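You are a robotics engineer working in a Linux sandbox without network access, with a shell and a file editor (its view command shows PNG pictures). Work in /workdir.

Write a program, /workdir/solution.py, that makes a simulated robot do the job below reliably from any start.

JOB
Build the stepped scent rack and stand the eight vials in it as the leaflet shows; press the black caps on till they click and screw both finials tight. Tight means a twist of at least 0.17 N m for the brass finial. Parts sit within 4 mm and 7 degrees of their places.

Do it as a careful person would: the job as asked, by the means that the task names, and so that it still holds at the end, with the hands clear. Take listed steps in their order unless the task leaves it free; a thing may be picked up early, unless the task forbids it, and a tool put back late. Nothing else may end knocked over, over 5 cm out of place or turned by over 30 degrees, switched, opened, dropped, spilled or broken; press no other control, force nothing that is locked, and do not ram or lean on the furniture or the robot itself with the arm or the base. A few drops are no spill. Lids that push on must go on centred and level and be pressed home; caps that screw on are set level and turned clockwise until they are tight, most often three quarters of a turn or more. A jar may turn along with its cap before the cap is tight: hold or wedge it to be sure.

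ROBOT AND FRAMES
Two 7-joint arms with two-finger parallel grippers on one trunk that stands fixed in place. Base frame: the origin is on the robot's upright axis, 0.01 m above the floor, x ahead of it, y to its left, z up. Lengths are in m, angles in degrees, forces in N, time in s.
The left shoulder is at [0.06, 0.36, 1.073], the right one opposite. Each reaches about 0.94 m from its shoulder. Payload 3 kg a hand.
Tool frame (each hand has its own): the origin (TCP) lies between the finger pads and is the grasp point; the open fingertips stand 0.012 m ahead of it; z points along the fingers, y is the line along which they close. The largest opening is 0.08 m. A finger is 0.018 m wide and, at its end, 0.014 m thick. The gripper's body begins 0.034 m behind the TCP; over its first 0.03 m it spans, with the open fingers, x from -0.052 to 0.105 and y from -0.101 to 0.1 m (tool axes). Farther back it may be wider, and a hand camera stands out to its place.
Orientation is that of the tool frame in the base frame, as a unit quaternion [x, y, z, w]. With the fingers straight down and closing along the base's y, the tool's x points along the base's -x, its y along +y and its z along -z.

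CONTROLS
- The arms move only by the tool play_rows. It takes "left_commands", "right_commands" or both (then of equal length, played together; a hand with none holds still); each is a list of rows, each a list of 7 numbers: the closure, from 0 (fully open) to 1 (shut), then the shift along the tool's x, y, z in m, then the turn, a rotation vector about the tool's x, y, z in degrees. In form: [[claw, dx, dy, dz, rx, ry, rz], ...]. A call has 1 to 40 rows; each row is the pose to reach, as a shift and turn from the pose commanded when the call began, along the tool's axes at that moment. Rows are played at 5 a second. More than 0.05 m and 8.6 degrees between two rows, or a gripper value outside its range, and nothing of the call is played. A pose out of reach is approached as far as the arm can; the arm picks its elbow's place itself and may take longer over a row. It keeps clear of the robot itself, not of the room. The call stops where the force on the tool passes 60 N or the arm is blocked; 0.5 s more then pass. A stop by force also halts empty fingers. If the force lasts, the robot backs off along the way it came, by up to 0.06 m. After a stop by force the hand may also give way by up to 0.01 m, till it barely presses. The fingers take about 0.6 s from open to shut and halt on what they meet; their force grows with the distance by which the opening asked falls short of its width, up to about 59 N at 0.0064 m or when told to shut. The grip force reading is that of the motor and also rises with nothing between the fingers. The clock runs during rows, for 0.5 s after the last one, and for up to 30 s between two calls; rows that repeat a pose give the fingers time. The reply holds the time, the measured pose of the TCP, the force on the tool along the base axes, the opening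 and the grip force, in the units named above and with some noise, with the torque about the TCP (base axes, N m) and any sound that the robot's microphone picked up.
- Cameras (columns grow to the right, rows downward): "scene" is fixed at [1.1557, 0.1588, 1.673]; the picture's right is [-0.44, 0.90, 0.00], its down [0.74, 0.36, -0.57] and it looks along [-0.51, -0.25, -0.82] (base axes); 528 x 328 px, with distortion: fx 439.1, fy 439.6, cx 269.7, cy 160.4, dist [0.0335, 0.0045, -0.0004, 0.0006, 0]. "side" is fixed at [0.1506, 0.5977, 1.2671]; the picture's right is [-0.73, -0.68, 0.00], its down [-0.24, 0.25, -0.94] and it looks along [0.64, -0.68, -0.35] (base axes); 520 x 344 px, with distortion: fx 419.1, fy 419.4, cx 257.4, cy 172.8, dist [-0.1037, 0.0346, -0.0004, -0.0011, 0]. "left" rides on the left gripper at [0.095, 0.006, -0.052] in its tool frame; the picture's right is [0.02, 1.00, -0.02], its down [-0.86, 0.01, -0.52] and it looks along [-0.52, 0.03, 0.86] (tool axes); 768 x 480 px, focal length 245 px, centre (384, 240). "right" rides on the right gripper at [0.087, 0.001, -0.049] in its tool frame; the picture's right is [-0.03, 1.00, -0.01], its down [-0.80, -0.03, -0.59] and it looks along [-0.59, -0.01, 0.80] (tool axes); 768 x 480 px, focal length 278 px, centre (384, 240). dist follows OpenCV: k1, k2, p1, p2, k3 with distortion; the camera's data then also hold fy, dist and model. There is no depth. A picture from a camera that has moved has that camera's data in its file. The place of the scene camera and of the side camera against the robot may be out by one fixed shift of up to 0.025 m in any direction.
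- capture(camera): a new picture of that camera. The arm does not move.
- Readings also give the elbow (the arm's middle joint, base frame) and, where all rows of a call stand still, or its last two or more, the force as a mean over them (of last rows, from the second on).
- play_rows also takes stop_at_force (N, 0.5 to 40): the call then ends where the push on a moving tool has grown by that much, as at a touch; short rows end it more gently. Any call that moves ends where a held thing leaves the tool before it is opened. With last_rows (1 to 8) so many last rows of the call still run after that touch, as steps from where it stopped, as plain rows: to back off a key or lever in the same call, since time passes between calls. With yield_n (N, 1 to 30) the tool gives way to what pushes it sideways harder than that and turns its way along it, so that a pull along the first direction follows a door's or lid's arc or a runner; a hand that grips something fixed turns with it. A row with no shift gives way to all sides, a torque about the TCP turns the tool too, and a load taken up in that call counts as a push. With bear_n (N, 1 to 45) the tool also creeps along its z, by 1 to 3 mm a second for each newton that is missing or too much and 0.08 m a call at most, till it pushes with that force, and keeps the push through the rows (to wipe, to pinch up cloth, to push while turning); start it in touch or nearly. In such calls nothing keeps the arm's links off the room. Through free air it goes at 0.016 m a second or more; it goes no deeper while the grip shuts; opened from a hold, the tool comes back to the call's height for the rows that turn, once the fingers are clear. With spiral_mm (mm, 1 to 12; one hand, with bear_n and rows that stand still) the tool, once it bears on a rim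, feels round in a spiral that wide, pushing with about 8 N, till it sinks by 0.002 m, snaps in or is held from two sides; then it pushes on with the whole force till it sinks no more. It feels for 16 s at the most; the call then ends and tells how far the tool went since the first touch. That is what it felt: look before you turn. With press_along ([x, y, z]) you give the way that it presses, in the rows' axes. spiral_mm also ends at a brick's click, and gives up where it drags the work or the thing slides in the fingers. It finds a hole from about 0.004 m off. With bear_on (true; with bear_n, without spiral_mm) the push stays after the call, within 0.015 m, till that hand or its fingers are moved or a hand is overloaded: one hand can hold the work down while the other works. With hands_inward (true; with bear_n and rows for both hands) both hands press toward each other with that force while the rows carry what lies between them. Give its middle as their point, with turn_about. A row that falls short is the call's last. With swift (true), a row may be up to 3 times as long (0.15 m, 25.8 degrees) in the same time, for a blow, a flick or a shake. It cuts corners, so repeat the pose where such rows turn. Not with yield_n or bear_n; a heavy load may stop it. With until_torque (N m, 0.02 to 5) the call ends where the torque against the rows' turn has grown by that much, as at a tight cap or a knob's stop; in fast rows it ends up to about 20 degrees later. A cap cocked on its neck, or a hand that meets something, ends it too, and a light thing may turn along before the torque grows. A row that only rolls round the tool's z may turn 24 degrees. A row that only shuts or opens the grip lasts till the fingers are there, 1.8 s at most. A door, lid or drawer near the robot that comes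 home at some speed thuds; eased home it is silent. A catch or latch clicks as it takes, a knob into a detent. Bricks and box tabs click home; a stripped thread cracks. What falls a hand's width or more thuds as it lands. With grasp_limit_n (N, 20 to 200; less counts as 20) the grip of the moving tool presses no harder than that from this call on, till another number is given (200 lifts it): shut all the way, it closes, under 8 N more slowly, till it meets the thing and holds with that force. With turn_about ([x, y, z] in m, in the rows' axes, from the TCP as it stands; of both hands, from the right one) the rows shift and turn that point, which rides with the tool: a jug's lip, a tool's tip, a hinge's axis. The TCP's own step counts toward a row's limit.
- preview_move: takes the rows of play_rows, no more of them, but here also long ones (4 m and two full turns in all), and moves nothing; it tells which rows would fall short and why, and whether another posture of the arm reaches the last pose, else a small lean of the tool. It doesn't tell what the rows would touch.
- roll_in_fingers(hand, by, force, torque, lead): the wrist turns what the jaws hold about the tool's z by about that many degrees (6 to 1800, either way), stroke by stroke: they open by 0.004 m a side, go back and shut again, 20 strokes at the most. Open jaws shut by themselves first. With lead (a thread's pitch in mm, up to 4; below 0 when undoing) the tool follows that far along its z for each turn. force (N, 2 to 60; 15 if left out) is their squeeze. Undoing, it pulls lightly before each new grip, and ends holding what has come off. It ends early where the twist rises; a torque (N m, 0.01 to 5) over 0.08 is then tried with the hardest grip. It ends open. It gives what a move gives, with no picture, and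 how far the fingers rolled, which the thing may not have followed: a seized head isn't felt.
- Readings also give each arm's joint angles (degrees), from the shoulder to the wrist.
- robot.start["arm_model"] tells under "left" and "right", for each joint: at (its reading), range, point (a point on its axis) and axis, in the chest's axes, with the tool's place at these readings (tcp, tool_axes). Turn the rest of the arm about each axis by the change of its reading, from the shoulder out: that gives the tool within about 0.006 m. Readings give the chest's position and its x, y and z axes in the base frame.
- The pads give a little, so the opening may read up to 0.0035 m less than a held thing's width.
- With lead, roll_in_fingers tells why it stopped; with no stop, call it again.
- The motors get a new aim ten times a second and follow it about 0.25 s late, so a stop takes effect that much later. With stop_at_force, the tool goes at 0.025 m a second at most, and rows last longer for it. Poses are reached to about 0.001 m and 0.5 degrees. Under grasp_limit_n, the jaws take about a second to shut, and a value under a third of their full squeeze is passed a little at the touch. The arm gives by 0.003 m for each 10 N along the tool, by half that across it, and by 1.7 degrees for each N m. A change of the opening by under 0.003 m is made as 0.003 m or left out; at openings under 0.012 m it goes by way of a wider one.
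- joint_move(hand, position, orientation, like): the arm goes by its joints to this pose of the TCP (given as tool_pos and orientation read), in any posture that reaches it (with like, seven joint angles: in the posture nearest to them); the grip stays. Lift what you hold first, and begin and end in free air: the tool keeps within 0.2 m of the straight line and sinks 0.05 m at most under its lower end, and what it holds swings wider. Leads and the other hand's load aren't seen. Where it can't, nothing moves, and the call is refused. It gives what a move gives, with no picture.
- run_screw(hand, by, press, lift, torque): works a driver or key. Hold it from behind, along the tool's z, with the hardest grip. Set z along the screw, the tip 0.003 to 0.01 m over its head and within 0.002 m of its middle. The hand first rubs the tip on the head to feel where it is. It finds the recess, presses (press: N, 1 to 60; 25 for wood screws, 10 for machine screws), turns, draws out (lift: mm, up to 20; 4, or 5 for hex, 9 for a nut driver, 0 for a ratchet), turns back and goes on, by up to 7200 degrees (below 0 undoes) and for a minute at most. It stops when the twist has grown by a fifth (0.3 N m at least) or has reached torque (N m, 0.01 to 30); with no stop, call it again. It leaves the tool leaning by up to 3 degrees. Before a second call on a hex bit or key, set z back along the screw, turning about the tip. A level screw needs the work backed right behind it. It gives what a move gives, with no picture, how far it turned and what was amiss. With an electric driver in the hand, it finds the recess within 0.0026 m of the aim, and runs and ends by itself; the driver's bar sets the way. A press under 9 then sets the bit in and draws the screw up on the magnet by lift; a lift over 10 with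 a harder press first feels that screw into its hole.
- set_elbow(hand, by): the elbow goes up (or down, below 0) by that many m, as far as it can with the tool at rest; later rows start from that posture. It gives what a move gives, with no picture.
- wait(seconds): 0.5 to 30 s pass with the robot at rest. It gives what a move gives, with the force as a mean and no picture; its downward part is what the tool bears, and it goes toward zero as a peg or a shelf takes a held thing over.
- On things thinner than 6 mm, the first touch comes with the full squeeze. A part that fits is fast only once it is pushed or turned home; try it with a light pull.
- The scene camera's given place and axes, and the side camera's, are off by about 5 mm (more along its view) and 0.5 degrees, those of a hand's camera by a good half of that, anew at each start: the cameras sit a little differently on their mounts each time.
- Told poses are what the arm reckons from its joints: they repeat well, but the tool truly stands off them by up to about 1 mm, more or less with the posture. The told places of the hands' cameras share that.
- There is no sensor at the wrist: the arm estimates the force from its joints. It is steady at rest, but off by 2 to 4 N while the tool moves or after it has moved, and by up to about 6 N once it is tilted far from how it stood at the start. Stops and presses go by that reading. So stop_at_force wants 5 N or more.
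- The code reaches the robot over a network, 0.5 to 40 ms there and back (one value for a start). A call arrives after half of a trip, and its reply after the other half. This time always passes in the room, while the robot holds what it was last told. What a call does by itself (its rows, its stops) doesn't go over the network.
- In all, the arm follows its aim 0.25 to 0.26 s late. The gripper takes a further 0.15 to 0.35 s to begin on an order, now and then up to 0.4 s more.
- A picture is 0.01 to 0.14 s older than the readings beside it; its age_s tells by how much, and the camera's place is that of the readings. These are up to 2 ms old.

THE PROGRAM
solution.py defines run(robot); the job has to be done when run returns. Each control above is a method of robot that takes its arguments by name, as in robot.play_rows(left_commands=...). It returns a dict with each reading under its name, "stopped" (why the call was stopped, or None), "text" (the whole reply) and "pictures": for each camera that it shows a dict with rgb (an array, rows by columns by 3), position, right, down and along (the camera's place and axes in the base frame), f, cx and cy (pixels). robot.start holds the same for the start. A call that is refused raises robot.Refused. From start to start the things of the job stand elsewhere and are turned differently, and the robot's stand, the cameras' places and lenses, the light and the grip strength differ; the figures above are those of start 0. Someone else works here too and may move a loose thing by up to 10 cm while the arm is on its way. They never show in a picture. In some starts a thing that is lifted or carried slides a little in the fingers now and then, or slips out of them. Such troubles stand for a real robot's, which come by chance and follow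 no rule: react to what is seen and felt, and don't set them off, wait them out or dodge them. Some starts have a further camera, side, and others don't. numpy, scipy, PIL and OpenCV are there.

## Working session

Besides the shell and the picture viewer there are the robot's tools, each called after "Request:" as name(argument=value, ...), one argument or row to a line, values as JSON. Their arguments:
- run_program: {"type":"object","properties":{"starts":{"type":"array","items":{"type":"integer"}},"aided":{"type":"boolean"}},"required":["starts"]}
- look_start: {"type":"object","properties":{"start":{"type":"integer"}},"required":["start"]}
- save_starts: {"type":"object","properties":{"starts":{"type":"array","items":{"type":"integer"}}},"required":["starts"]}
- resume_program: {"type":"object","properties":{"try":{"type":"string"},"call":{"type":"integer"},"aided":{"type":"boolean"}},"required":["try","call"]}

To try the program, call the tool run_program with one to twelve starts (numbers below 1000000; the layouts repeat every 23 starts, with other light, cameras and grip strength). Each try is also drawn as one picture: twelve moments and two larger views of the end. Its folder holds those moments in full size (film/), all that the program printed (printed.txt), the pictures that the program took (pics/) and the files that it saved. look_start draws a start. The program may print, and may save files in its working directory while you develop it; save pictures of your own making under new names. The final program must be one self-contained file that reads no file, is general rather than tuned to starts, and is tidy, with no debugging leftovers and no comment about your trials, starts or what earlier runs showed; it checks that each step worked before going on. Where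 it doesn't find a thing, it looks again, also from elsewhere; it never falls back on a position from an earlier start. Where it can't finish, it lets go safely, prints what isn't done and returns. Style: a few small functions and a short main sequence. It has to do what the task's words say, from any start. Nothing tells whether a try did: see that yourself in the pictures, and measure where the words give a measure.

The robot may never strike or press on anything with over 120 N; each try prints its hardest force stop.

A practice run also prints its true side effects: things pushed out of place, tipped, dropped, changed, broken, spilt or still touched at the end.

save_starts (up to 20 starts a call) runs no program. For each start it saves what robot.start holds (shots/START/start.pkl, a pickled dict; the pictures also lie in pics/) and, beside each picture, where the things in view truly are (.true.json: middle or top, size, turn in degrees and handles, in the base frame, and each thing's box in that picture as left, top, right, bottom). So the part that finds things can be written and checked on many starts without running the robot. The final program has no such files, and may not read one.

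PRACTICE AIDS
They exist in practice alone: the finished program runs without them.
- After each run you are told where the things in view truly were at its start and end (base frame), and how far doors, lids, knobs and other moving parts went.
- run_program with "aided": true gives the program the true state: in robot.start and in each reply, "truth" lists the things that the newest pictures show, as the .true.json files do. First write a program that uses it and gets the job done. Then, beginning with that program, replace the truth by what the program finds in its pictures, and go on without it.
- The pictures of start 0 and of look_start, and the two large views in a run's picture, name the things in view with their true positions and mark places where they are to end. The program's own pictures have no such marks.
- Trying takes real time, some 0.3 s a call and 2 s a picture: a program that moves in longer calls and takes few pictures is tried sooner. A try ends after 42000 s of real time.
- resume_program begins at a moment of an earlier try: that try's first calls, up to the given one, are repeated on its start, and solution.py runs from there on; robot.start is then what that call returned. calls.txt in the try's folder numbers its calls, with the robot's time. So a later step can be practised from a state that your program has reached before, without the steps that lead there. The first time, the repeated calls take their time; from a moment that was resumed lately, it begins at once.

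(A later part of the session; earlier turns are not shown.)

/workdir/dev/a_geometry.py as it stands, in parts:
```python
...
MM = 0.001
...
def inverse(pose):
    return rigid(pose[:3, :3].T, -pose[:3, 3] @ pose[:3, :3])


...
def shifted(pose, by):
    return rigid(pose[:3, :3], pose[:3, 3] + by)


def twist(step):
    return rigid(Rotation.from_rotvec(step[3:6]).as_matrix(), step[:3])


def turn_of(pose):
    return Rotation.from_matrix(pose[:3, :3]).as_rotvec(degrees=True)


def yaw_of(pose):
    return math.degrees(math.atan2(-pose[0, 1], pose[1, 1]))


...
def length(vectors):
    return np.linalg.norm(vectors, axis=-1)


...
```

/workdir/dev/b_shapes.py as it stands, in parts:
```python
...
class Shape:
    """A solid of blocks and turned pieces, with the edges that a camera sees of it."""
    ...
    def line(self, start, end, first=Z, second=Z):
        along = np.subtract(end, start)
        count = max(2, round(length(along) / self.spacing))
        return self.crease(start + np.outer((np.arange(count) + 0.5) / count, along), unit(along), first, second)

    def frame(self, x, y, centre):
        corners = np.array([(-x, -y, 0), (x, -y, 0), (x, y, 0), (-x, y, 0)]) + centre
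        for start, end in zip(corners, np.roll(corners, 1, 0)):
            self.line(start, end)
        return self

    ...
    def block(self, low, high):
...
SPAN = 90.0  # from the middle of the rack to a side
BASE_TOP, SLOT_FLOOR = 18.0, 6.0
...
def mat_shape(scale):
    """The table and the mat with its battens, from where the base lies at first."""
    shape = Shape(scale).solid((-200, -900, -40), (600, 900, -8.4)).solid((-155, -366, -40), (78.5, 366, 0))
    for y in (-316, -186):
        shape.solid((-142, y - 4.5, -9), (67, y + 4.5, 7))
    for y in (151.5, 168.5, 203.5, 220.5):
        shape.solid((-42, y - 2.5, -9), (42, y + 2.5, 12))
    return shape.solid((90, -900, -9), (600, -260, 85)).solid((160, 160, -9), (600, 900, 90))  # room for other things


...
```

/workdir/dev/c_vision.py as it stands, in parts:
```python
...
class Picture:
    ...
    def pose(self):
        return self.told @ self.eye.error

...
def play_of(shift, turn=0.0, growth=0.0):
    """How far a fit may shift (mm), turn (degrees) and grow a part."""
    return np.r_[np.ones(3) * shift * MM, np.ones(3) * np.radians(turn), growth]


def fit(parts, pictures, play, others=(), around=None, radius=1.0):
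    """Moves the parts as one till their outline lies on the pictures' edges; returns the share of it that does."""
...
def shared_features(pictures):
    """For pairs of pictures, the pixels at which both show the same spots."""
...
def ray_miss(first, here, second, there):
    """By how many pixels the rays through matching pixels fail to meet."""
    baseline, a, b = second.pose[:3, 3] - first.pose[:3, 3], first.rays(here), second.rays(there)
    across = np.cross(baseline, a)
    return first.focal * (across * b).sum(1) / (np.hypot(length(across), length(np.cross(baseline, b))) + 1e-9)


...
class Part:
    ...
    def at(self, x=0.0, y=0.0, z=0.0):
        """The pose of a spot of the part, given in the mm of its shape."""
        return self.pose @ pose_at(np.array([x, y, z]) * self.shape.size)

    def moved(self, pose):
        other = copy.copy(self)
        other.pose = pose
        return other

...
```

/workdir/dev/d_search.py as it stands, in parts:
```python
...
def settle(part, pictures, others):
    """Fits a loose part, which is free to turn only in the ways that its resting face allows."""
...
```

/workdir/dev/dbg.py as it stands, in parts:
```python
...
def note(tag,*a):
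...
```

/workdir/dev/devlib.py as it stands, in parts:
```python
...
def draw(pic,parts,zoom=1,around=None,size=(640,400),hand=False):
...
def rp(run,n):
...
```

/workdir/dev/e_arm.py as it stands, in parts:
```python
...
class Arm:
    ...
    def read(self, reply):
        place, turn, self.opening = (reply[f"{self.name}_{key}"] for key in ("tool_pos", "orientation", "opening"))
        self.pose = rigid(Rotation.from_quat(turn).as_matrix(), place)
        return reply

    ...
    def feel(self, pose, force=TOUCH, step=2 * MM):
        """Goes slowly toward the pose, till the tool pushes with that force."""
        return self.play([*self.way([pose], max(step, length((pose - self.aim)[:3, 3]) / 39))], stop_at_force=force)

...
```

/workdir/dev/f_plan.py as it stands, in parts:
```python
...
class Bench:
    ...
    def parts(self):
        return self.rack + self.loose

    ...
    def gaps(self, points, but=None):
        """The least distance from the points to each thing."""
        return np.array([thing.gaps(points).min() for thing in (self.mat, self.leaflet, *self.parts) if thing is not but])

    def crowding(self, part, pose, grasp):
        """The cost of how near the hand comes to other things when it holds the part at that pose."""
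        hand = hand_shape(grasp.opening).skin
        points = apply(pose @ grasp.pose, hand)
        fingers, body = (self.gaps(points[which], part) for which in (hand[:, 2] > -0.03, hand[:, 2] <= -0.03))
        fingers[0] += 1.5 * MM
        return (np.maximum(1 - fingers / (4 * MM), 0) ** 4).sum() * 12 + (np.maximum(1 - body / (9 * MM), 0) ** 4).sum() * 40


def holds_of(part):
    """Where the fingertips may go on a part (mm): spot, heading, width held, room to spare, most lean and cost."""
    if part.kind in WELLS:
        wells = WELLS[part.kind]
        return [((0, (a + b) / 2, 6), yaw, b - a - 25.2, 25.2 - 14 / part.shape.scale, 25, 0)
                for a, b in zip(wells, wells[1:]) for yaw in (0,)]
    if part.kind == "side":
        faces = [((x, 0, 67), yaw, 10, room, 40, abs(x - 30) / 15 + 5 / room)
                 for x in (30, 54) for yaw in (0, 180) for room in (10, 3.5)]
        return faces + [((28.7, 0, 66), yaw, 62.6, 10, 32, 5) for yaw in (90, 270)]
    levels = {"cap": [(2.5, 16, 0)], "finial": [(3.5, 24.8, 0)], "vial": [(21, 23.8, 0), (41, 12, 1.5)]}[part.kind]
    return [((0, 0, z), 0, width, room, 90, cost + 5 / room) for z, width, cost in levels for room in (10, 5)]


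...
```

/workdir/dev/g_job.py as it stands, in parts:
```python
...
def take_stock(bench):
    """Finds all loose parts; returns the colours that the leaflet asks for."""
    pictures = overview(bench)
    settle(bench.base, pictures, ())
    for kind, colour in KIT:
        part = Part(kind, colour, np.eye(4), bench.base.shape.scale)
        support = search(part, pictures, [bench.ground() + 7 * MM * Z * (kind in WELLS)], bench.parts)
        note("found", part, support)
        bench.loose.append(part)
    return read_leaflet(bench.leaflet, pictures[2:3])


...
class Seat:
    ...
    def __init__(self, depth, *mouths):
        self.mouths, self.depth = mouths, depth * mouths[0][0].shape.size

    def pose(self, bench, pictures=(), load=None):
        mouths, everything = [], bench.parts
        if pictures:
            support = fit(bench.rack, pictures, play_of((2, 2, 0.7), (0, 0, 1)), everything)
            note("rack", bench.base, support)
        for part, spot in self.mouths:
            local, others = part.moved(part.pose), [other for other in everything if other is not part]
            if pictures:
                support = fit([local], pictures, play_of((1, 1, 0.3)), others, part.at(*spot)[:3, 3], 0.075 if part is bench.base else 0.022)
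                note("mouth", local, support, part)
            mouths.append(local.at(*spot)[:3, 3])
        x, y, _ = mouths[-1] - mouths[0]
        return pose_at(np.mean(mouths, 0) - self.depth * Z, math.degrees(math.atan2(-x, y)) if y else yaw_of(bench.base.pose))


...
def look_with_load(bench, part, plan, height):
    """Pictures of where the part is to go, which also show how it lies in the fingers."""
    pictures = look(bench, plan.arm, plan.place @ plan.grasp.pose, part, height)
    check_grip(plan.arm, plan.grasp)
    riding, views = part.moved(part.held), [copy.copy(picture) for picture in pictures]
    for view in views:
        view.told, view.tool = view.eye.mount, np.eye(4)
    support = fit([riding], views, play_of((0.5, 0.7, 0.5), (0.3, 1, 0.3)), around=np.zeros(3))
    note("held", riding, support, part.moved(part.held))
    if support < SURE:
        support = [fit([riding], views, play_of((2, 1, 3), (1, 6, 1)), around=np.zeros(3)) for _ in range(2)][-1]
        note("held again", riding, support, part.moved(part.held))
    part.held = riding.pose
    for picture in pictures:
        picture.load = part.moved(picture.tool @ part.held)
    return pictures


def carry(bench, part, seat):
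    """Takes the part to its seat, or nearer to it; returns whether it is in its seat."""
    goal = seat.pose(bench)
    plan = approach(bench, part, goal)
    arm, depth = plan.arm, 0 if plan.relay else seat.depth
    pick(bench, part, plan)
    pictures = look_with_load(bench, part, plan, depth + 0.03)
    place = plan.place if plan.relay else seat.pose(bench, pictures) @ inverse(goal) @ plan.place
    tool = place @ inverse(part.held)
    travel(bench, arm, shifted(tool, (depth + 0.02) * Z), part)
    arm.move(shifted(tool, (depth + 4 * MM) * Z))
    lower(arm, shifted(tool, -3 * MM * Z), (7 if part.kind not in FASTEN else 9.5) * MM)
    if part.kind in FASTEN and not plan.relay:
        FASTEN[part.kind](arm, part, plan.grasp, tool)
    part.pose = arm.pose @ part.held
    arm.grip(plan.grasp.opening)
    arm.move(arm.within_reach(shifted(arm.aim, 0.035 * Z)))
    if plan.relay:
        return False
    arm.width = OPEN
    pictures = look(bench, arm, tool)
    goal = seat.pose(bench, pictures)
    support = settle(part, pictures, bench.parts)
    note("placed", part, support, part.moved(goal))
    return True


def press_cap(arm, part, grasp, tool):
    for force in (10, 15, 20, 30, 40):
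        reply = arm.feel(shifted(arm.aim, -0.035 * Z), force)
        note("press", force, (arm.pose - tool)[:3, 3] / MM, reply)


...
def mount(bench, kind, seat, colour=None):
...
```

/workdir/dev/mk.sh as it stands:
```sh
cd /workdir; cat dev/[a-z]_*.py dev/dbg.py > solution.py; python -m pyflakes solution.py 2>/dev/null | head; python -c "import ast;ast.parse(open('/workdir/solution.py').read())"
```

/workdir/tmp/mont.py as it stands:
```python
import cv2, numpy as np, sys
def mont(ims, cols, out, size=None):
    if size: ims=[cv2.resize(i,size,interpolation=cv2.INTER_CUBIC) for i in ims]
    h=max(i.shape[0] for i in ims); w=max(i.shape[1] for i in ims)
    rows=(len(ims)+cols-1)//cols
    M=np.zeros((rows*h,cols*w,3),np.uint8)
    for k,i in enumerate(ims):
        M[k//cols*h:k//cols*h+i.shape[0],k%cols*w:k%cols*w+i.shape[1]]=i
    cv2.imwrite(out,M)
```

```bash
cd /workdir && cat > dev/t20.py <<'E'
from devlib import *
np.set_printoptions(precision=2)
run='011_start19'
P=[rp(run,n) for n in range(1,58)]
eye=P[20].eye; e0=eye.error.copy()
R=[p for p in P if p.d['arm']=='right']
for p in R: p.eye=eye
def ba(Q,free6=True,focal=False):
    eye.error=e0.copy(); pairs=[q for q in shared_features(Q) if len(q[1])>8 and length((q[0].told-q[2].told)[:3,3])>0.02]
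    f0=Q[0].focal
    def m(x):
        eye.error=inverse(eye.mount)@twist(np.r_[x[3:6]*free6,x[:3]])@eye.mount@e0
        for p in Q: p.focal=f0*(1+x[6]*focal)
        return np.concatenate([x*30,*(ray_miss(*q) for q in pairs)])
    r=least_squares(m,np.zeros(7),loss='cauchy',f_scale=0.5,x_scale=0.003)
    res=m(r.x); print(len(Q),len(pairs),len(res),'rot',np.degrees(r.x[:3]),'sh',r.x[3:6]*1000,'f',round(r.x[6]*100,2),'med',round(np.median(abs(res)),3),round(np.median(abs(m(r.x*0))),3))
    m(r.x*(1,1,1,1,1,1,0)); return eye.error.copy()
ba(R[:8],False); ba(R[:8]); ba(R[:8],True,True)
ba(R[:16],False); e=ba(R[:16]); ba(R[:16],True,True)
e=ba(R[:30]); ba(R[:30],True,True)
pickle.dump(e,open('/workdir/tmp/ba19.pkl','wb'))
E
cd dev && time python t20.py
```

```text
8 24 1200 rot [-0.02  0.01  0.01] sh [0. 0. 0.] f 0.0 med 0.202 0.205
8 24 1200 rot [-0.08 -0.03 -0.01] sh [ 0.22 -0.45  0.16] f 0.0 med 0.191 0.205
8 24 1200 rot [-0.1  -0.   -0.03] sh [-0.22 -0.61  0.57] f -0.24 med 0.193 0.205
16 65 3613 rot [-0.05  0.02 -0.01] sh [0. 0. 0.] f 0.0 med 0.216 0.232
16 65 3613 rot [-0.11 -0.02 -0.01] sh [ 0.29 -0.54  0.08] f 0.0 med 0.202 0.232
16 65 3613 rot [-0.11 -0.02 -0.01] sh [ 0.28 -0.54  0.09] f -0.01 med 0.202 0.232
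30 257 11689 rot [-0.1  -0.02 -0.01] sh [ 0.26 -0.44 -0.17] f 0.0 med 0.2 0.227
30 257 11689 rot [-0.1  -0.02 -0.02] sh [ 0.24 -0.45 -0.15] f -0.01 med 0.2 0.227
real	0m23.484s
user	0m34.477s
sys	0m2.468s
```

```bash
cd /workdir && cat > dev/t21.py <<'E'
from devlib import *
np.set_printoptions(precision=2)
run='011_start19'
b=rp(run,14).parts[0]; b.pose[2,3]=0.837
ims=[]
for n,spots in ((17,[(-61,-90,18),(61,-90,18)]),(23,[(-61,90,18),(61,90,18)]),(20,[(-61,90,18),(61,90,18)]),(5,[(-61,-90,18),(61,-90,18)])):
    p=rp(run,n)
    for s in spots: ims.append(draw(p,[b],4,b.at(*s)[:3,3],(400,300)))
cv2.imwrite('/workdir/tmp/a.png',np.vstack([np.hstack(ims[:4]),np.hstack(ims[4:])]))
E
cd dev && time python t21.py
```

```text
real	0m0.876s
user	0m0.950s
sys	0m0.132s
```

View /workdir/tmp/a.png

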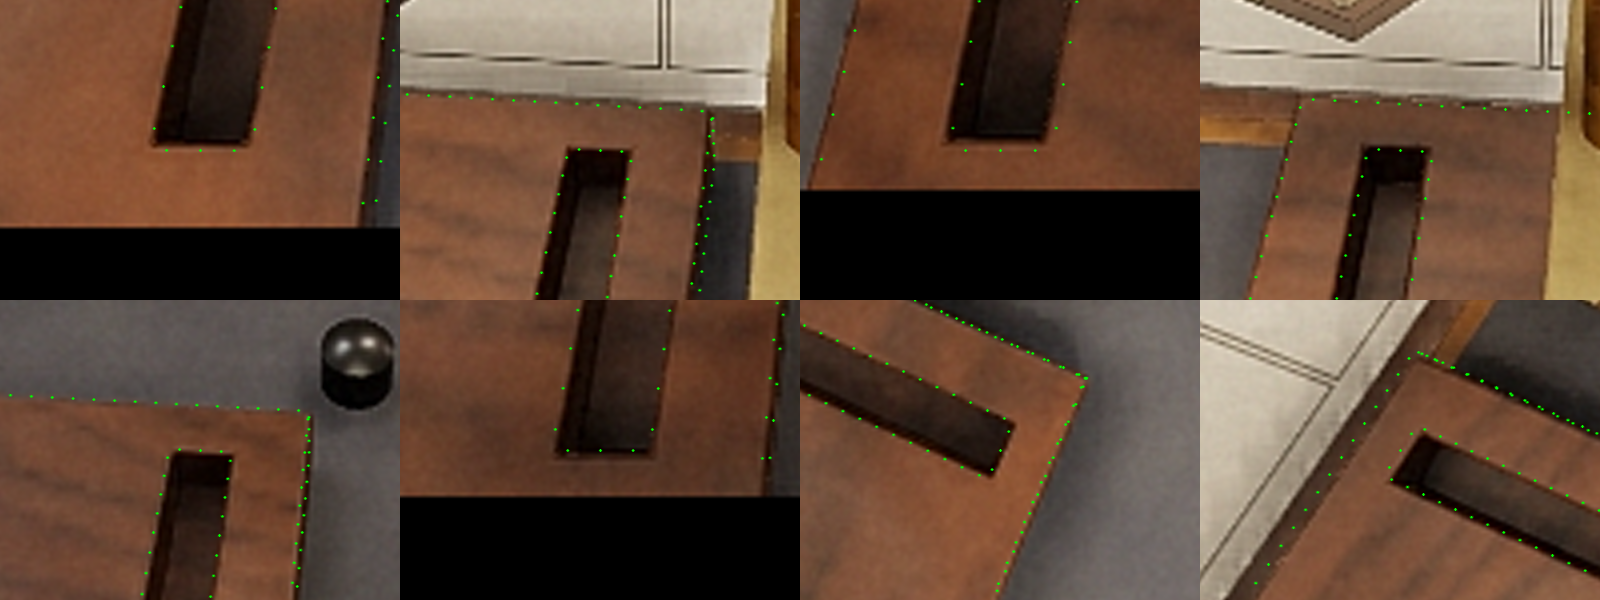

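```bash
cd /workdir && cat > dev/t21.py <<'E'
from devlib import *
np.set_printoptions(precision=2)
run='011_start19'
b0=rp(run,14).parts[0]
def variant(k):
    b=b0.moved(b0.pose); s=Shape(b0.shape.scale).block((-71.7, -109.8, 1.4), (71.7, 109.8, BASE_TOP))
    if k>=1: s.creases=s.creases[s.creases[:,0,0]<71*s.size]
    if k==3: s.creases=s.creases[:0]
    for y in (-SPAN, SPAN):
        s.frame(61, 5.9, (0, y, BASE_TOP))
        if k>=2:
            s.spacing=1.5
            for x in (-61,61): s.line((x,y-4,18),(x,y+4,18))
            s.spacing=4
    b.shape=s; return b
for k in range(4):
    b=variant(k)
    for n,y in ((16,-90),(20,90),(22,90),(14,90)):
        P=[rp(run,n),rp(run,n+1)]; others=P[0].parts[1:]
        if n in (16,22):
            q=[q for q in P[0].parts[P[0].d['rack']:] if q.held is not None][0]
            for p in P: p.load=q.moved(p.tool@q.held)
        s=fit([b],P,play_of((2,2,.7),(0,0,1)),others); l=b.moved(b.pose)
        s2=fit([l],P,play_of((1,1,.3)),others,b.at(0,y,18)[:3,3],0.064*.93)
        print(k,n,round(s,2),b.pose[:3,3]*1000,round(yaw_of(b.pose),2),round(s2,2),l.at(0,y,18)[:3,3]*1000)
E
cd dev && time python t21.py
```

```text
0 16 0.8 [ 786.04 -352.3   836.39] -5.75 0.82 [ 776.03 -435.43  852.75]
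0 20 0.83 [ 784.28 -351.95  837.12] -5.87 0.91 [ 792.77 -268.69  853.82]
0 22 0.79 [ 786.16 -352.    837.02] -5.79 0.8 [ 793.07 -268.56  853.34]
0 14 0.84 [ 784.13 -351.85  837.48] -5.95 0.93 [ 792.65 -268.49  854.36]
1 16 0.82 [ 784.47 -352.13  836.4 ] -5.8 0.82 [ 776.01 -435.44  852.75]
1 20 0.83 [ 784.28 -351.95  837.12] -5.87 0.91 [ 792.77 -268.69  853.82]
1 22 0.77 [ 784.48 -351.84  837.04] -5.84 0.8 [ 793.07 -268.57  853.33]
1 14 0.87 [ 784.19 -351.83  837.52] -5.94 0.93 [ 792.66 -268.49  854.37]
2 16 0.82 [ 784.46 -352.14  836.42] -5.81 0.82 [ 776.01 -435.43  852.9 ]
2 20 0.84 [ 784.26 -351.96  837.1 ] -5.86 0.91 [ 792.78 -268.69  853.82]
2 22 0.78 [ 784.47 -351.84  837.05] -5.85 0.8 [ 793.06 -268.57  853.42]
2 14 0.87 [ 784.1  -351.86  837.46] -5.92 0.93 [ 792.63 -268.5   854.34]
3 16 0.87 [ 784.45 -352.18  836.49] -5.81 0.87 [ 775.99 -435.49  853.02]
3 20 0.87 [ 784.3  -351.85  837.29] -5.84 0.91 [ 792.81 -268.63  853.88]
3 22 0.81 [ 784.67 -351.75  837.23] -5.71 0.82 [ 793.06 -268.45  853.64]
3 14 0.94 [ 783.93 -351.54  837.74] -6.0 0.94 [ 792.68 -268.3   854.49]
real	0m2.899s
user	0m2.998s
sys	0m0.088s
```

```bash
cd /workdir && python - <<'E'
import re
def sub(f,a,b):
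    s=open(f).read(); assert s.count(a)==1,(f,a,s.count(a)); open(f,'w').write(s.replace(a,b))
sub('dev/b_shapes.py',"""BASE_TOP))
    for y in (-SPAN, SPAN):
        shape.frame""","""BASE_TOP))
    shape.creases = shape.creases[shape.creases[:, 0, 0] < 71 * shape.size]  # the back edge merges with the leaflet's
    for y in (-SPAN, SPAN):
        shape.frame""")
sub('dev/b_shapes.py',"""(78.5, 366, 0))
""","""(78.5, 366, 0))
    shape.frame(116.75, 366, (-38.25, 0, 0))
""")
sub('dev/f_plan.py',"""    return [((0, 0, z), 0, width, room, 90, cost + 5 / room) for z, width, cost in levels for room in (10, 5)]""",
"""    return [((x, 0, z), 0, width, room, 90, cost + 5 / room + abs(x))
            for z, width, cost in levels for x, room in ((0, 10), (0, 5), (-4, 6), (4, 6))]""")
sub('dev/f_plan.py',"""        fingers[0] += 1.5 * MM
""","""        fingers[0] = self.mat.gaps(points[hand[:, 2] > -0.03] + 2 * MM * Z).min()
""")
sub('dev/g_job.py',"""    settle(bench.base, pictures, ())
""","""    settle(bench.base, pictures, ())
    bench.__init__(bench.arms, bench.base)
    note("mat", bench.mat, fit([bench.mat], pictures, play_of((3, 3, 0), (0, 0, 1))), bench.mat.moved(bench.base.pose))
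""")
sub('dev/g_job.py',"play_of((0.5, 0.7, 0.5), (0.3, 1, 0.3)), around","play_of((0.1, 0.7, 0.7)), around")
sub('dev/g_job.py',"0.075 if part","0.062 if part")
sub('dev/g_job.py',"""    note("placed", part, support, part.moved(goal))
""","""    note("placed", part, support, part.moved(goal))
    part.pose = seat.pose(bench)
""")
sub('dev/g_job.py',"""    for force in (10, 15, 20, 30, 40):
        reply = arm.feel(shifted(arm.aim, -0.035 * Z), force)
        note("press", force, (arm.pose - tool)[:3, 3] / MM, reply)
""","""    for force in (12, 20, 30, 40):
        reply = arm.feel(shifted(arm.aim, -0.035 * Z), force)
        note("press", force, (arm.pose - tool)[:3, 3] / MM, reply)
        if "snap" in reply["text"]:
            return
""")
E
cat > dev/ed.py <<'E'
def sub(f,a,b):
    f='/workdir/dev/'+[x for x in __import__('os').listdir('/workdir/dev') if x.startswith(f)][0]
    s=open(f).read(); assert s.count(a)==1,(f,a,s.count(a)); open(f,'w').write(s.replace(a,b))
E
python - <<'E'
import sys; sys.path.insert(0,'/workdir/dev')
from ed import sub
sub('dbg',"""    except Done: pass
""","""    except Done: pass
    except Exception:
        import traceback; print(traceback.format_exc()[-900:])
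""")
E
bash dev/mk.sh
```

```text
(no output)
```

Request:
run_program(
  starts=[19,2,6,12],
)

```text
start 19: the program ran to its end; ended at 387 s after 201 calls; force stops 0; side effects: organ board is still touched; picture: runs/012_start19/film.png
truly, at the start (base frame, m): stepped side middle [0.796, -0.203, 0.887], turned 84.0 degrees; stepped side middle [0.814, -0.14, 0.887], turned 83.0 degrees; three well rail middle [0.799, -0.58, 0.85], turned 74.0 degrees; red essence vial middle [0.681, -0.102, 0.861], turned -66.0 degrees; purple essence vial middle [0.737, -0.089, 0.861], turned -59.0 degrees; teal essence vial middle [0.761, -0.036, 0.861], turned 48.0 degrees; three well rail middle [0.648, -0.595, 0.85], turned 90.0 degrees; yellow essence vial middle [0.819, -0.074, 0.861], turned -78.0 degrees; pink essence vial middle [0.708, -0.143, 0.861], turned -88.0 degrees; blue essence vial middle [0.696, -0.011, 0.861], turned 2.0 degrees; two well rail middle [0.736, -0.575, 0.85], turned -104.0 degrees; orange essence vial middle [0.869, -0.067, 0.861], turned -113.0 degrees; green essence vial middle [0.842, -0.1, 0.861], turned 112.0 degrees; black pin cap middle [0.646, -0.168, 0.836], turned -170.0 degrees; black pin cap middle [0.652, -0.254, 0.844], turned 132.0 degrees; black pin cap middle [0.691, -0.18, 0.844], turned -59.0 degrees
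truly, at the end (base frame, m): stepped side middle [0.793, -0.268, 0.892], turned -96.0 degrees; stepped side middle [0.776, -0.435, 0.892], turned -96.0 degrees; three well rail middle [0.784, -0.351, 0.901], turned 84.0 degrees; red essence vial middle [0.681, -0.102, 0.861], turned -66.0 degrees; purple essence vial middle [0.737, -0.089, 0.861], turned -59.0 degrees; teal essence vial middle [0.761, -0.036, 0.861], turned 48.0 degrees; three well rail middle [0.747, -0.348, 0.875], turned 84.0 degrees; yellow essence vial middle [0.819, -0.074, 0.861], turned -78.0 degrees; pink essence vial middle [0.708, -0.143, 0.861], turned -88.0 degrees; blue essence vial middle [0.696, -0.011, 0.861], turned 2.0 degrees; two well rail middle [0.736, -0.575, 0.85], turned -104.0 degrees; orange essence vial middle [0.869, -0.067, 0.861], turned -113.0 degrees; green essence vial middle [0.842, -0.1, 0.861], turned 112.0 degrees; black pin cap middle [0.646, -0.168, 0.836], turned -170.0 degrees; black pin cap middle [0.739, -0.431, 0.889], turned 126.0 degrees; black pin cap middle [0.756, -0.264, 0.889], turned -139.0 degrees
                                                                                                                                                                                                                                                                                                                                                                                                                                                                                                                                                                                                                                                                                                                                                                                                                                                                                                                                                                                                                                                                                                                                                                                                                                                                                                          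                                                                                                                                                                                                                                                                                                                                                                                                                                                                                                                                                                                                                                                                                                                                                                                                                                                                                                                                                                                                                                                                                                                                                                                                                                                                                      end

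start 2: the program ran to its end; ended at 371 s after 204 calls; force stops 0; side effects: organ board is still touched; picture: runs/012_start2/film.png
truly, at the start (base frame, m): stepped side middle [0.721, -0.133, 0.886], turned 88.0 degrees; stepped side middle [0.726, -0.055, 0.886], turned 86.0 degrees; three well rail middle [0.661, -0.517, 0.847], turned 90.0 degrees; red essence vial middle [0.804, 0.031, 0.859], turned 7.0 degrees; teal essence vial middle [0.746, -0.004, 0.859], turned -89.0 degrees; purple essence vial middle [0.794, -0.019, 0.859], turned 67.0 degrees; three well rail middle [0.574, -0.493, 0.847], turned 82.0 degrees; pink essence vial middle [0.68, 0.084, 0.859], turned -36.0 degrees; orange essence vial middle [0.616, 0.085, 0.859], turned -49.0 degrees; green essence vial middle [0.601, 0.037, 0.859], turned -153.0 degrees; two well rail middle [0.751, -0.506, 0.847], turned 98.0 degrees; yellow essence vial middle [0.682, -0.016, 0.859], turned 161.0 degrees; blue essence vial middle [0.603, -0.023, 0.859], turned 71.0 degrees; black pin cap middle [0.569, -0.267, 0.841], turned -175.0 degrees; black pin cap middle [0.582, -0.3, 0.841], turned -164.0 degrees; black pin cap middle [0.593, -0.116, 0.841], turned -125.0 degrees
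truly, at the end (base frame, m): stepped side middle [0.721, -0.175, 0.892], turned -94.0 degrees; stepped side middle [0.712, -0.352, 0.892], turned -93.0 degrees; three well rail middle [0.677, -0.261, 0.873], turned 87.0 degrees; red essence vial middle [0.804, 0.031, 0.859], turned 7.0 degrees; teal essence vial middle [0.746, -0.004, 0.859], turned -89.0 degrees; purple essence vial middle [0.794, -0.019, 0.859], turned 67.0 degrees; three well rail middle [0.716, -0.264, 0.901], turned 87.0 degrees; pink essence vial middle [0.68, 0.084, 0.859], turned -36.0 degrees; orange essence vial middle [0.616, 0.085, 0.859], turned -49.0 degrees; green essence vial middle [0.601, 0.037, 0.859], turned -153.0 degrees; two well rail middle [0.751, -0.506, 0.847], turned 98.0 degrees; yellow essence vial middle [0.682, -0.016, 0.859], turned 161.0 degrees; blue essence vial middle [0.604, -0.023, 0.859], turned 71.0 degrees; black pin cap middle [0.681, -0.172, 0.888], turned 166.0 degrees; black pin cap middle [0.672, -0.35, 0.888], turned -138.0 degrees; black pin cap middle [0.712, -0.352, 0.916], turned 157.0 degrees
                                                                                                                                                                                                                                                                                                                                                                                                                                                                                                                                                                                                                                                                                                                                                                                                                                                                                                                                                                                                                                                                                                                                                                                                                                                                                                                 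                                                                                                                                                                                                                                                                                                                                                                                                                                                                                                                                                                                                                                                                                                                                                                                                                                                                                                                                                                                                                                                                                                                                                                                                                                                                               end

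start 6: the program ran to its end; ended at 159 s after 90 calls; force stops 0; side effects: organ side1 is still touched; picture: runs/012_start6/film.png
truly, at the start (base frame, m): stepped side middle [0.739, -0.064, 0.881], turned 93.0 degrees; stepped side middle [0.737, -0.014, 0.881], turned 93.0 degrees; three well rail middle [0.723, -0.452, 0.842], turned 87.0 degrees; red essence vial middle [0.674, 0.115, 0.854], turned -50.0 degrees; green essence vial middle [0.63, 0.105, 0.854], turned -135.0 degrees; orange essence vial middle [0.764, 0.048, 0.854], turned 12.0 degrees; three well rail middle [0.642, -0.462, 0.842], turned 84.0 degrees; pink essence vial middle [0.596, -0.003, 0.854], turned -132.0 degrees; yellow essence vial middle [0.785, 0.076, 0.854], turned -10.0 degrees; teal essence vial middle [0.661, 0.036, 0.854], turned 43.0 degrees; two well rail middle [0.785, -0.445, 0.842], turned 80.0 degrees; purple essence vial middle [0.714, 0.108, 0.854], turned 10.0 degrees; blue essence vial middle [0.725, 0.034, 0.854], turned 111.0 degrees; black pin cap middle [0.638, -0.014, 0.836], turned -90.0 degrees; black pin cap middle [0.579, -0.077, 0.828], turned 85.0 degrees; black pin cap middle [0.652, -0.185, 0.836], turned -180.0 degrees
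truly, at the end (base frame, m): stepped side middle [0.739, -0.064, 0.881], turned 93.0 degrees; stepped side middle [0.752, -0.307, 0.893], turned -87.0 degrees; three well rail middle [0.723, -0.452, 0.842], turned 87.0 degrees; red essence vial middle [0.674, 0.115, 0.854], turned -50.0 degrees; green essence vial middle [0.63, 0.105, 0.854], turned -135.0 degrees; orange essence vial middle [0.764, 0.048, 0.854], turned 12.0 degrees; three well rail middle [0.642, -0.462, 0.842], turned 84.0 degrees; pink essence vial middle [0.597, -0.003, 0.854], turned -132.0 degrees; yellow essence vial middle [0.785, 0.076, 0.854], turned -10.0 degrees; teal essence vial middle [0.661, 0.036, 0.854], turned 43.0 degrees; two well rail middle [0.785, -0.445, 0.842], turned 80.0 degrees; purple essence vial middle [0.714, 0.108, 0.854], turned 10.0 degrees; blue essence vial middle [0.725, 0.034, 0.854], turned 111.0 degrees; black pin cap middle [0.638, -0.014, 0.836], turned -90.0 degrees; black pin cap middle [0.579, -0.077, 0.828], turned 85.0 degrees; black pin cap middle [0.653, -0.185, 0.836], turned -180.0 degrees
                                                                                                                                                                                                                                                                                                                                                                                                                                                                                                                                                                                                                                                                                                                                                                                                                                                                                                                                                                                                                                                                                                                                                                                                                                                                                                                   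                                                                                                                                                                                                                                                                                                                                                                                                                                                                                                                                                                                                                                                                                                                                                                                                                                                                                                                                                                                                                                                                                                                                                                                                                                                                             end

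start 12: the program ran to its end; ended at 436 s after 255 calls; force stops 0; side effects: organ finial0 is still touched; picture: runs/012_start12/film.png
truly, at the start (base frame, m): stepped side middle [0.695, 0.017, 0.879], turned 92.0 degrees; stepped side middle [0.693, 0.068, 0.879], turned 92.0 degrees; three well rail middle [0.684, -0.375, 0.84], turned 90.0 degrees; red essence vial middle [0.691, 0.185, 0.852], turned -120.0 degrees; green essence vial middle [0.636, 0.095, 0.852], turned 60.0 degrees; teal essence vial middle [0.67, 0.115, 0.852], turned 95.0 degrees; three well rail middle [0.738, -0.406, 0.84], turned 90.0 degrees; orange essence vial middle [0.724, 0.168, 0.852], turned -144.0 degrees; yellow essence vial middle [0.619, 0.139, 0.852], turned 140.0 degrees; blue essence vial middle [0.757, 0.106, 0.852], turned -71.0 degrees; two well rail middle [0.59, -0.397, 0.84], turned 76.0 degrees; pink essence vial middle [0.559, 0.172, 0.852], turned -24.0 degrees; purple essence vial middle [0.595, 0.096, 0.852], turned -175.0 degrees; black pin cap middle [0.556, -0.052, 0.834], turned -56.0 degrees; black pin cap middle [0.608, -0.086, 0.834], turned -174.0 degrees; black pin cap middle [0.598, -0.007, 0.834], turned 67.0 degrees
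truly, at the end (base frame, m): stepped side middle [0.701, -0.051, 0.885], turned -87.0 degrees; stepped side middle [0.708, -0.227, 0.885], turned -87.0 degrees; three well rail middle [0.704, -0.139, 0.894], turned 93.0 degrees; red essence vial middle [0.691, 0.185, 0.852], turned -120.0 degrees; green essence vial middle [0.636, 0.095, 0.852], turned 60.0 degrees; teal essence vial middle [0.67, 0.115, 0.852], turned 95.0 degrees; three well rail middle [0.666, -0.141, 0.867], turned 92.0 degrees; orange essence vial middle [0.724, 0.168, 0.852], turned -144.0 degrees; yellow essence vial middle [0.619, 0.139, 0.852], turned 140.0 degrees; blue essence vial middle [0.757, 0.106, 0.852], turned -71.0 degrees; two well rail middle [0.744, -0.137, 0.922], turned 92.0 degrees; pink essence vial middle [0.56, 0.172, 0.852], turned -24.0 degrees; purple essence vial middle [0.595, 0.096, 0.852], turned -175.0 degrees; black pin cap middle [0.669, -0.229, 0.882], turned -51.0 degrees; black pin cap middle [0.708, -0.227, 0.909], turned -156.0 degrees; black pin cap middle [0.662, -0.053, 0.881], turned 99.0 degrees
                                                                                                                                                                                                                                                                                                                                                                                                                                                                                                                                                                                                                                                                                                                                                                                                                                                                                                                                                                                                                                                                                                                                                                                                                                                                                                                  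                                                                                                                                                                                                                                                                                                                                                                                                                                                                                                                                                                                                                                                                                                                                                                                                                                                                                                                                                                                                                                                                                                                                                                                                                                                                              end
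```

```bash
cd /workdir && for s in 19 2 6; do echo "--- $s"; grep -v '^ *end' runs/012_start$s/printed.txt | grep -E "^[0-9]+/|Trouble|Error" | tail -9 | cut -c1-170; grep " mat " runs/012_start$s/printed.txt; done; echo; grep -E "lower|press|==|held ag|mat" runs/012_start12/printed.txt | cut -c1-90 | awk '{printf "%s%s",$0,($2=="=="?"":" ;")} $2=="=="{print ""}' | cut -c1-400
```

```text
--- 19
187/55 plan right 5[w15/20 0/12>9/12]
191/57 settled black cap 0.86 d[ 0.4  1.4 -0.7] r[0. 0. 0.]
193/57 lower 0 [0.1 0.3 3.2] touch
195/57 lower 1 [0.7 0.1 3.2] touch
197/57 lower 2 [-1.3  0.   3. ] touch
199/57 lower 3 [-0.6  1.4  2.9] touch
201/57 lower 4 [-0.1 -1.   3.2] touch
    raise Trouble("it does not go down to its place")
<run_path>.Trouble: it does not go down to its place
31/13 mat grey mat 0.58 d[-0.4 -2.6  0. ] r[0. 0. 0.]
--- 2
190/55 plan right 3[w16/26 0/12>12/12]
194/57 settled black cap 0.84 d[ 0.6 -0.4  0.1] r[ 0.  0. -0.]
196/57 lower 0 [0.4 0.3 3. ] touch
198/57 lower 1 [ 0.9 -0.5  3.1] touch
200/57 lower 2 [-1.3 -0.   2.8] touch
202/57 lower 3 [-0.1  1.6  2.9] touch
204/57 lower 4 [-0.4 -1.1  2.8] touch
    raise Trouble("it does not go down to its place")
<run_path>.Trouble: it does not go down to its place
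31/13 mat grey mat 0.51 d[-0.3 -2.5  0. ] r[ 0.   0.  -0.1]
--- 6
78/17 lower 14 [ 2.3  0.3 14.8] touch
80/17 lower 15 [-1.7 -0.3 14.2] touch
82/17 lower 16 [ 1.7 -1.  14.8] touch
84/17 lower 17 [-0.5  0.4 14.8] touch
86/17 lower 18 [-0.4 -1.6 14.6] touch
88/17 lower 19 [ 1.3  0.9 14.7] touch
90/17 lower 20 [-2.7 -0.8 12.9] touch
    raise Trouble("it does not go down to its place")
<run_path>.Trouble: it does not go down to its place
31/13 mat grey mat 0.46 d[-0.4  2.5  0. ] r[ 0.   0.  -0.2]

31/13 mat grey mat 0.51 d[ 0.4 -2.8  0. ] r[0. 0. 0.] ;31/13 == oak side
40/15 lower 0 [-0.2 -0.2 -0.7]  ;50/17 lower 0 [-0.   0.3  2.7] touch ;56/19 == oak side
63/21 lower 0 [0.2 0.2 0.4]  ;73/23 lower 0 [0.1 0.1 3.7] touch ;79/25 == maple three well rail
85/27 lower 0 [0.3 0.1 0. ]  ;94/29 lower 0 [0.6 0.1 3.2] touch ;100/31 == maple three well rail
106/33 lower 0 [ 0.3 -0.1  0.3]  ;115/35 lower 0 [ 0.2 -0.   3.2] touch ;121/37 == black cap
127/39 lower 0 [ 0.4 -0.2  0.4]  ;136/41 lower 0 [0.1 0.1 4.8] touch ;137/41 press 12 [0.2 0.3 0.7] heard: snap | touch ;143/43 == black cap
150/45 lower 0 [-0.2 -0.3  0.1]  ;159/47 lower 0 [ 0.4 -0.3  4.3] touch ;160/47 press 12 [ 0.1 -0.6  0.3] heard: snap | touch ;166/49 == black cap
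173/51 lower 0 [ 0.4 -0.4 -0.6]  ;182/53 lower 0 [0.5 0.3 4.2] touch ;183/53 press 12 [0.7 0.2 0. ] heard: snap | touch ;189/55 == black cap
195/57 lower 0 [ 0.4 -0.   2.9] touch ;197/57 lower 1 [1.9 0.2 3.3] touch ;199/57 lower 2 [-0.7 -0.2 -0.1]  ;208/59 lower 0 [-0.2  0.4 10.6] touch ;210/59 lower 1 [ 1.2  0.5 12.2] touch ;212/59 lower 2 [-0.8  0.6  4.8] touch ;213/59 press 12 [-0.4  0.5  0.6] heard: snap | touch ;219/61 == maple two well rail
225/63 lower 0 [-0.1  0.2 -0.2]  ;234/65 lower 0 [0.4 0.2 3.4] touch ;240/67 == brass finial
246/69 lower 0 [-0.1 -0.2 -0.3]  ;252/71 held again brass finial 0.56 d[-0.2  0.   0.5] r[-0.2 -1.5 -0. ] ;255/71 lower 0 [ 0.5 -0.2  8.7] touch ;
```

```bash
cd /workdir && grep -A14 "== oak" runs/012_start6/printed.txt | cut -c1-120; sed -n '193,195p' runs/012_start2/calls.txt | cut -c1-600; cat > dev/t22.py <<'E'
from devlib import *
np.set_printoptions(precision=2)
ims=[]
for run,n in (('012_start6',17),('012_start2',57),('012_start19',57),('012_start12',57)):
    p=rp(run,n); ims.append(draw(p,p.parts,1,None,(768,480)))
cv2.imwrite('/workdir/tmp/a.png',np.vstack([np.hstack(ims[:2]),np.hstack(ims[2:])]))
E
cd dev; python t22.py
```

```text
31/13 == oak side
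31/13 plan right 2[w10/19 -177/0>3/0]
38/15 settled oak side 0.71 d[ 0.2 -0.1  0.3] r[-0.5 -0.1 -0.1]
40/15 lower 0 [ 0.1  0.  -0.1] 
41/15 grip 9.0 9.7
47/17 held oak side 0.64 d[ 0.  -0.2  2.2] r[0. 0. 0.]
47/17 rack walnut base 0.79 [ 749.5 -219.7  838. ] yaw 2.7 tilt 0
47/17 mouth walnut base 0.83 d[ 0.1 -0.1 -0.6] r[ 0.  0. -0.]
50/17 lower 0 [-0.2  0.1 14.7] touch
52/17 lower 1 [ 0.6  0.3 14.6] touch
54/17 lower 2 [-1.   0.1 14.6] touch
56/17 lower 3 [ 0.   0.5 14.5] touch
58/17 lower 4 [ 0.  -0.6 14.5] touch
60/17 lower 5 [ 0.9  0.5 14.5] touch
62/17 lower 6 [-0.6 -0.3 14.6] touch
193 356.9 s play_rows
194 356.9 s capture
195 358.4 s play_rows
```

View /workdir/tmp/a.png

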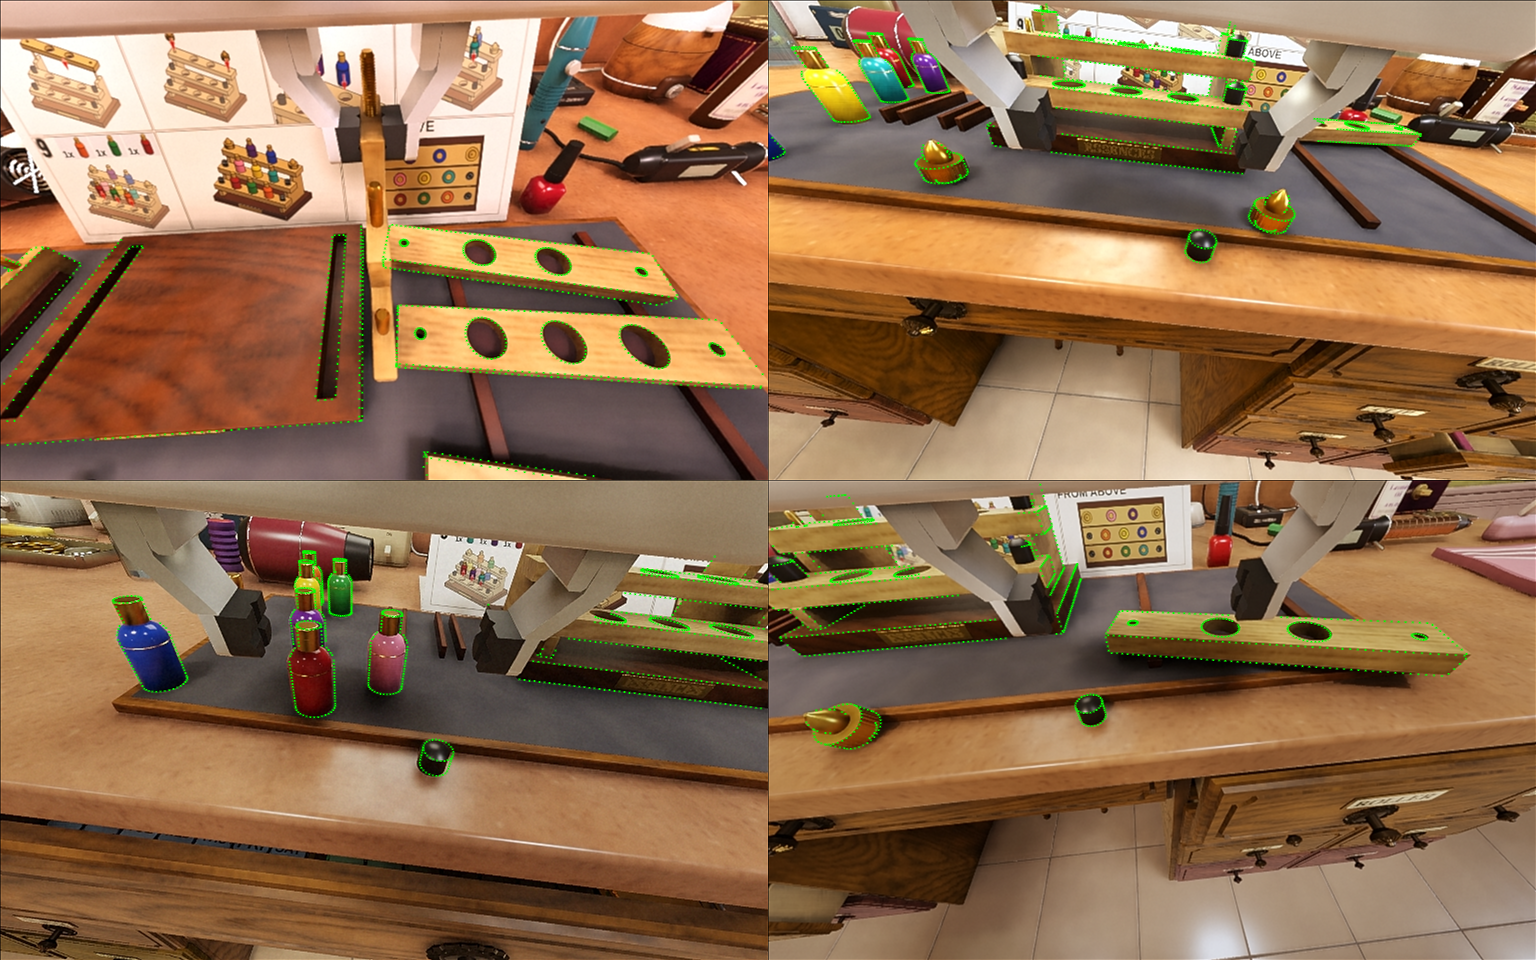

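```bash
cd /workdir && cat > dev/t22.py <<'E'
from devlib import *
np.set_printoptions(precision=2)
ims=[]
for run,n,spot in (('012_start19',57,(-155,366,0)),('012_start19',57,(-155,170,0)),('012_start19',44,(-155,170,0)),('012_start2',57,(-155,-80,0)),('012_start19',27,(-155,-366,0)),('012_start19',33,(78.5,-366,0)),('012_start19',15,(-155,200,0)),('012_start19',15,(-155,366,0))):
    p=rp(run,n); b=rp(run,14).parts[0]; m=Part('mat','grey',b.pose.copy(),b.shape.scale); m.pose[2,3]=rp(run,40).parts[0].pose[2,3]
    ims.append(draw(p,[m],4,m.at(*spot)[:3,3],(400,300)))
cv2.imwrite('/workdir/tmp/a.png',np.vstack([np.hstack(ims[:4]),np.hstack(ims[4:])]))
P=[rp('012_start6',n) for n in (16,17)]
q=[q for q in P[0].parts if q.held is not None][0]
for v in P: v.told,v.tool=v.eye.mount,np.eye(4)
for play in (play_of((.1,.7,.7)),play_of((2,1,3),(1,6,1)),play_of((3,1,3)),play_of((.1,.7,.1),(0,6,0))):
    r=q.moved(q.held); s=[fit([r],P,play,around=np.zeros(3)) for _ in range(2)]
    d=r.pose@inverse(q.held); print(s,d[:3,3]*1000,turn_of(d))
E
cd dev; python t22.py
```

```text
[0.6385970711708069, 0.6746431589126587] [ 0.1  -0.16  4.48] [0. 0. 0.]
[0.7681764960289001, 0.7557269334793091] [ 0.56 -0.09  3.46] [-0.1  -3.7  -0.14]
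[0.6781325936317444, 0.683435320854187] [ 0.09 -0.16  4.62] [0. 0. 0.]
[0.6194707155227661, 0.6447923183441162] [ 0.08 -0.15  0.07] [ 0.   -3.21  0.  ]
```

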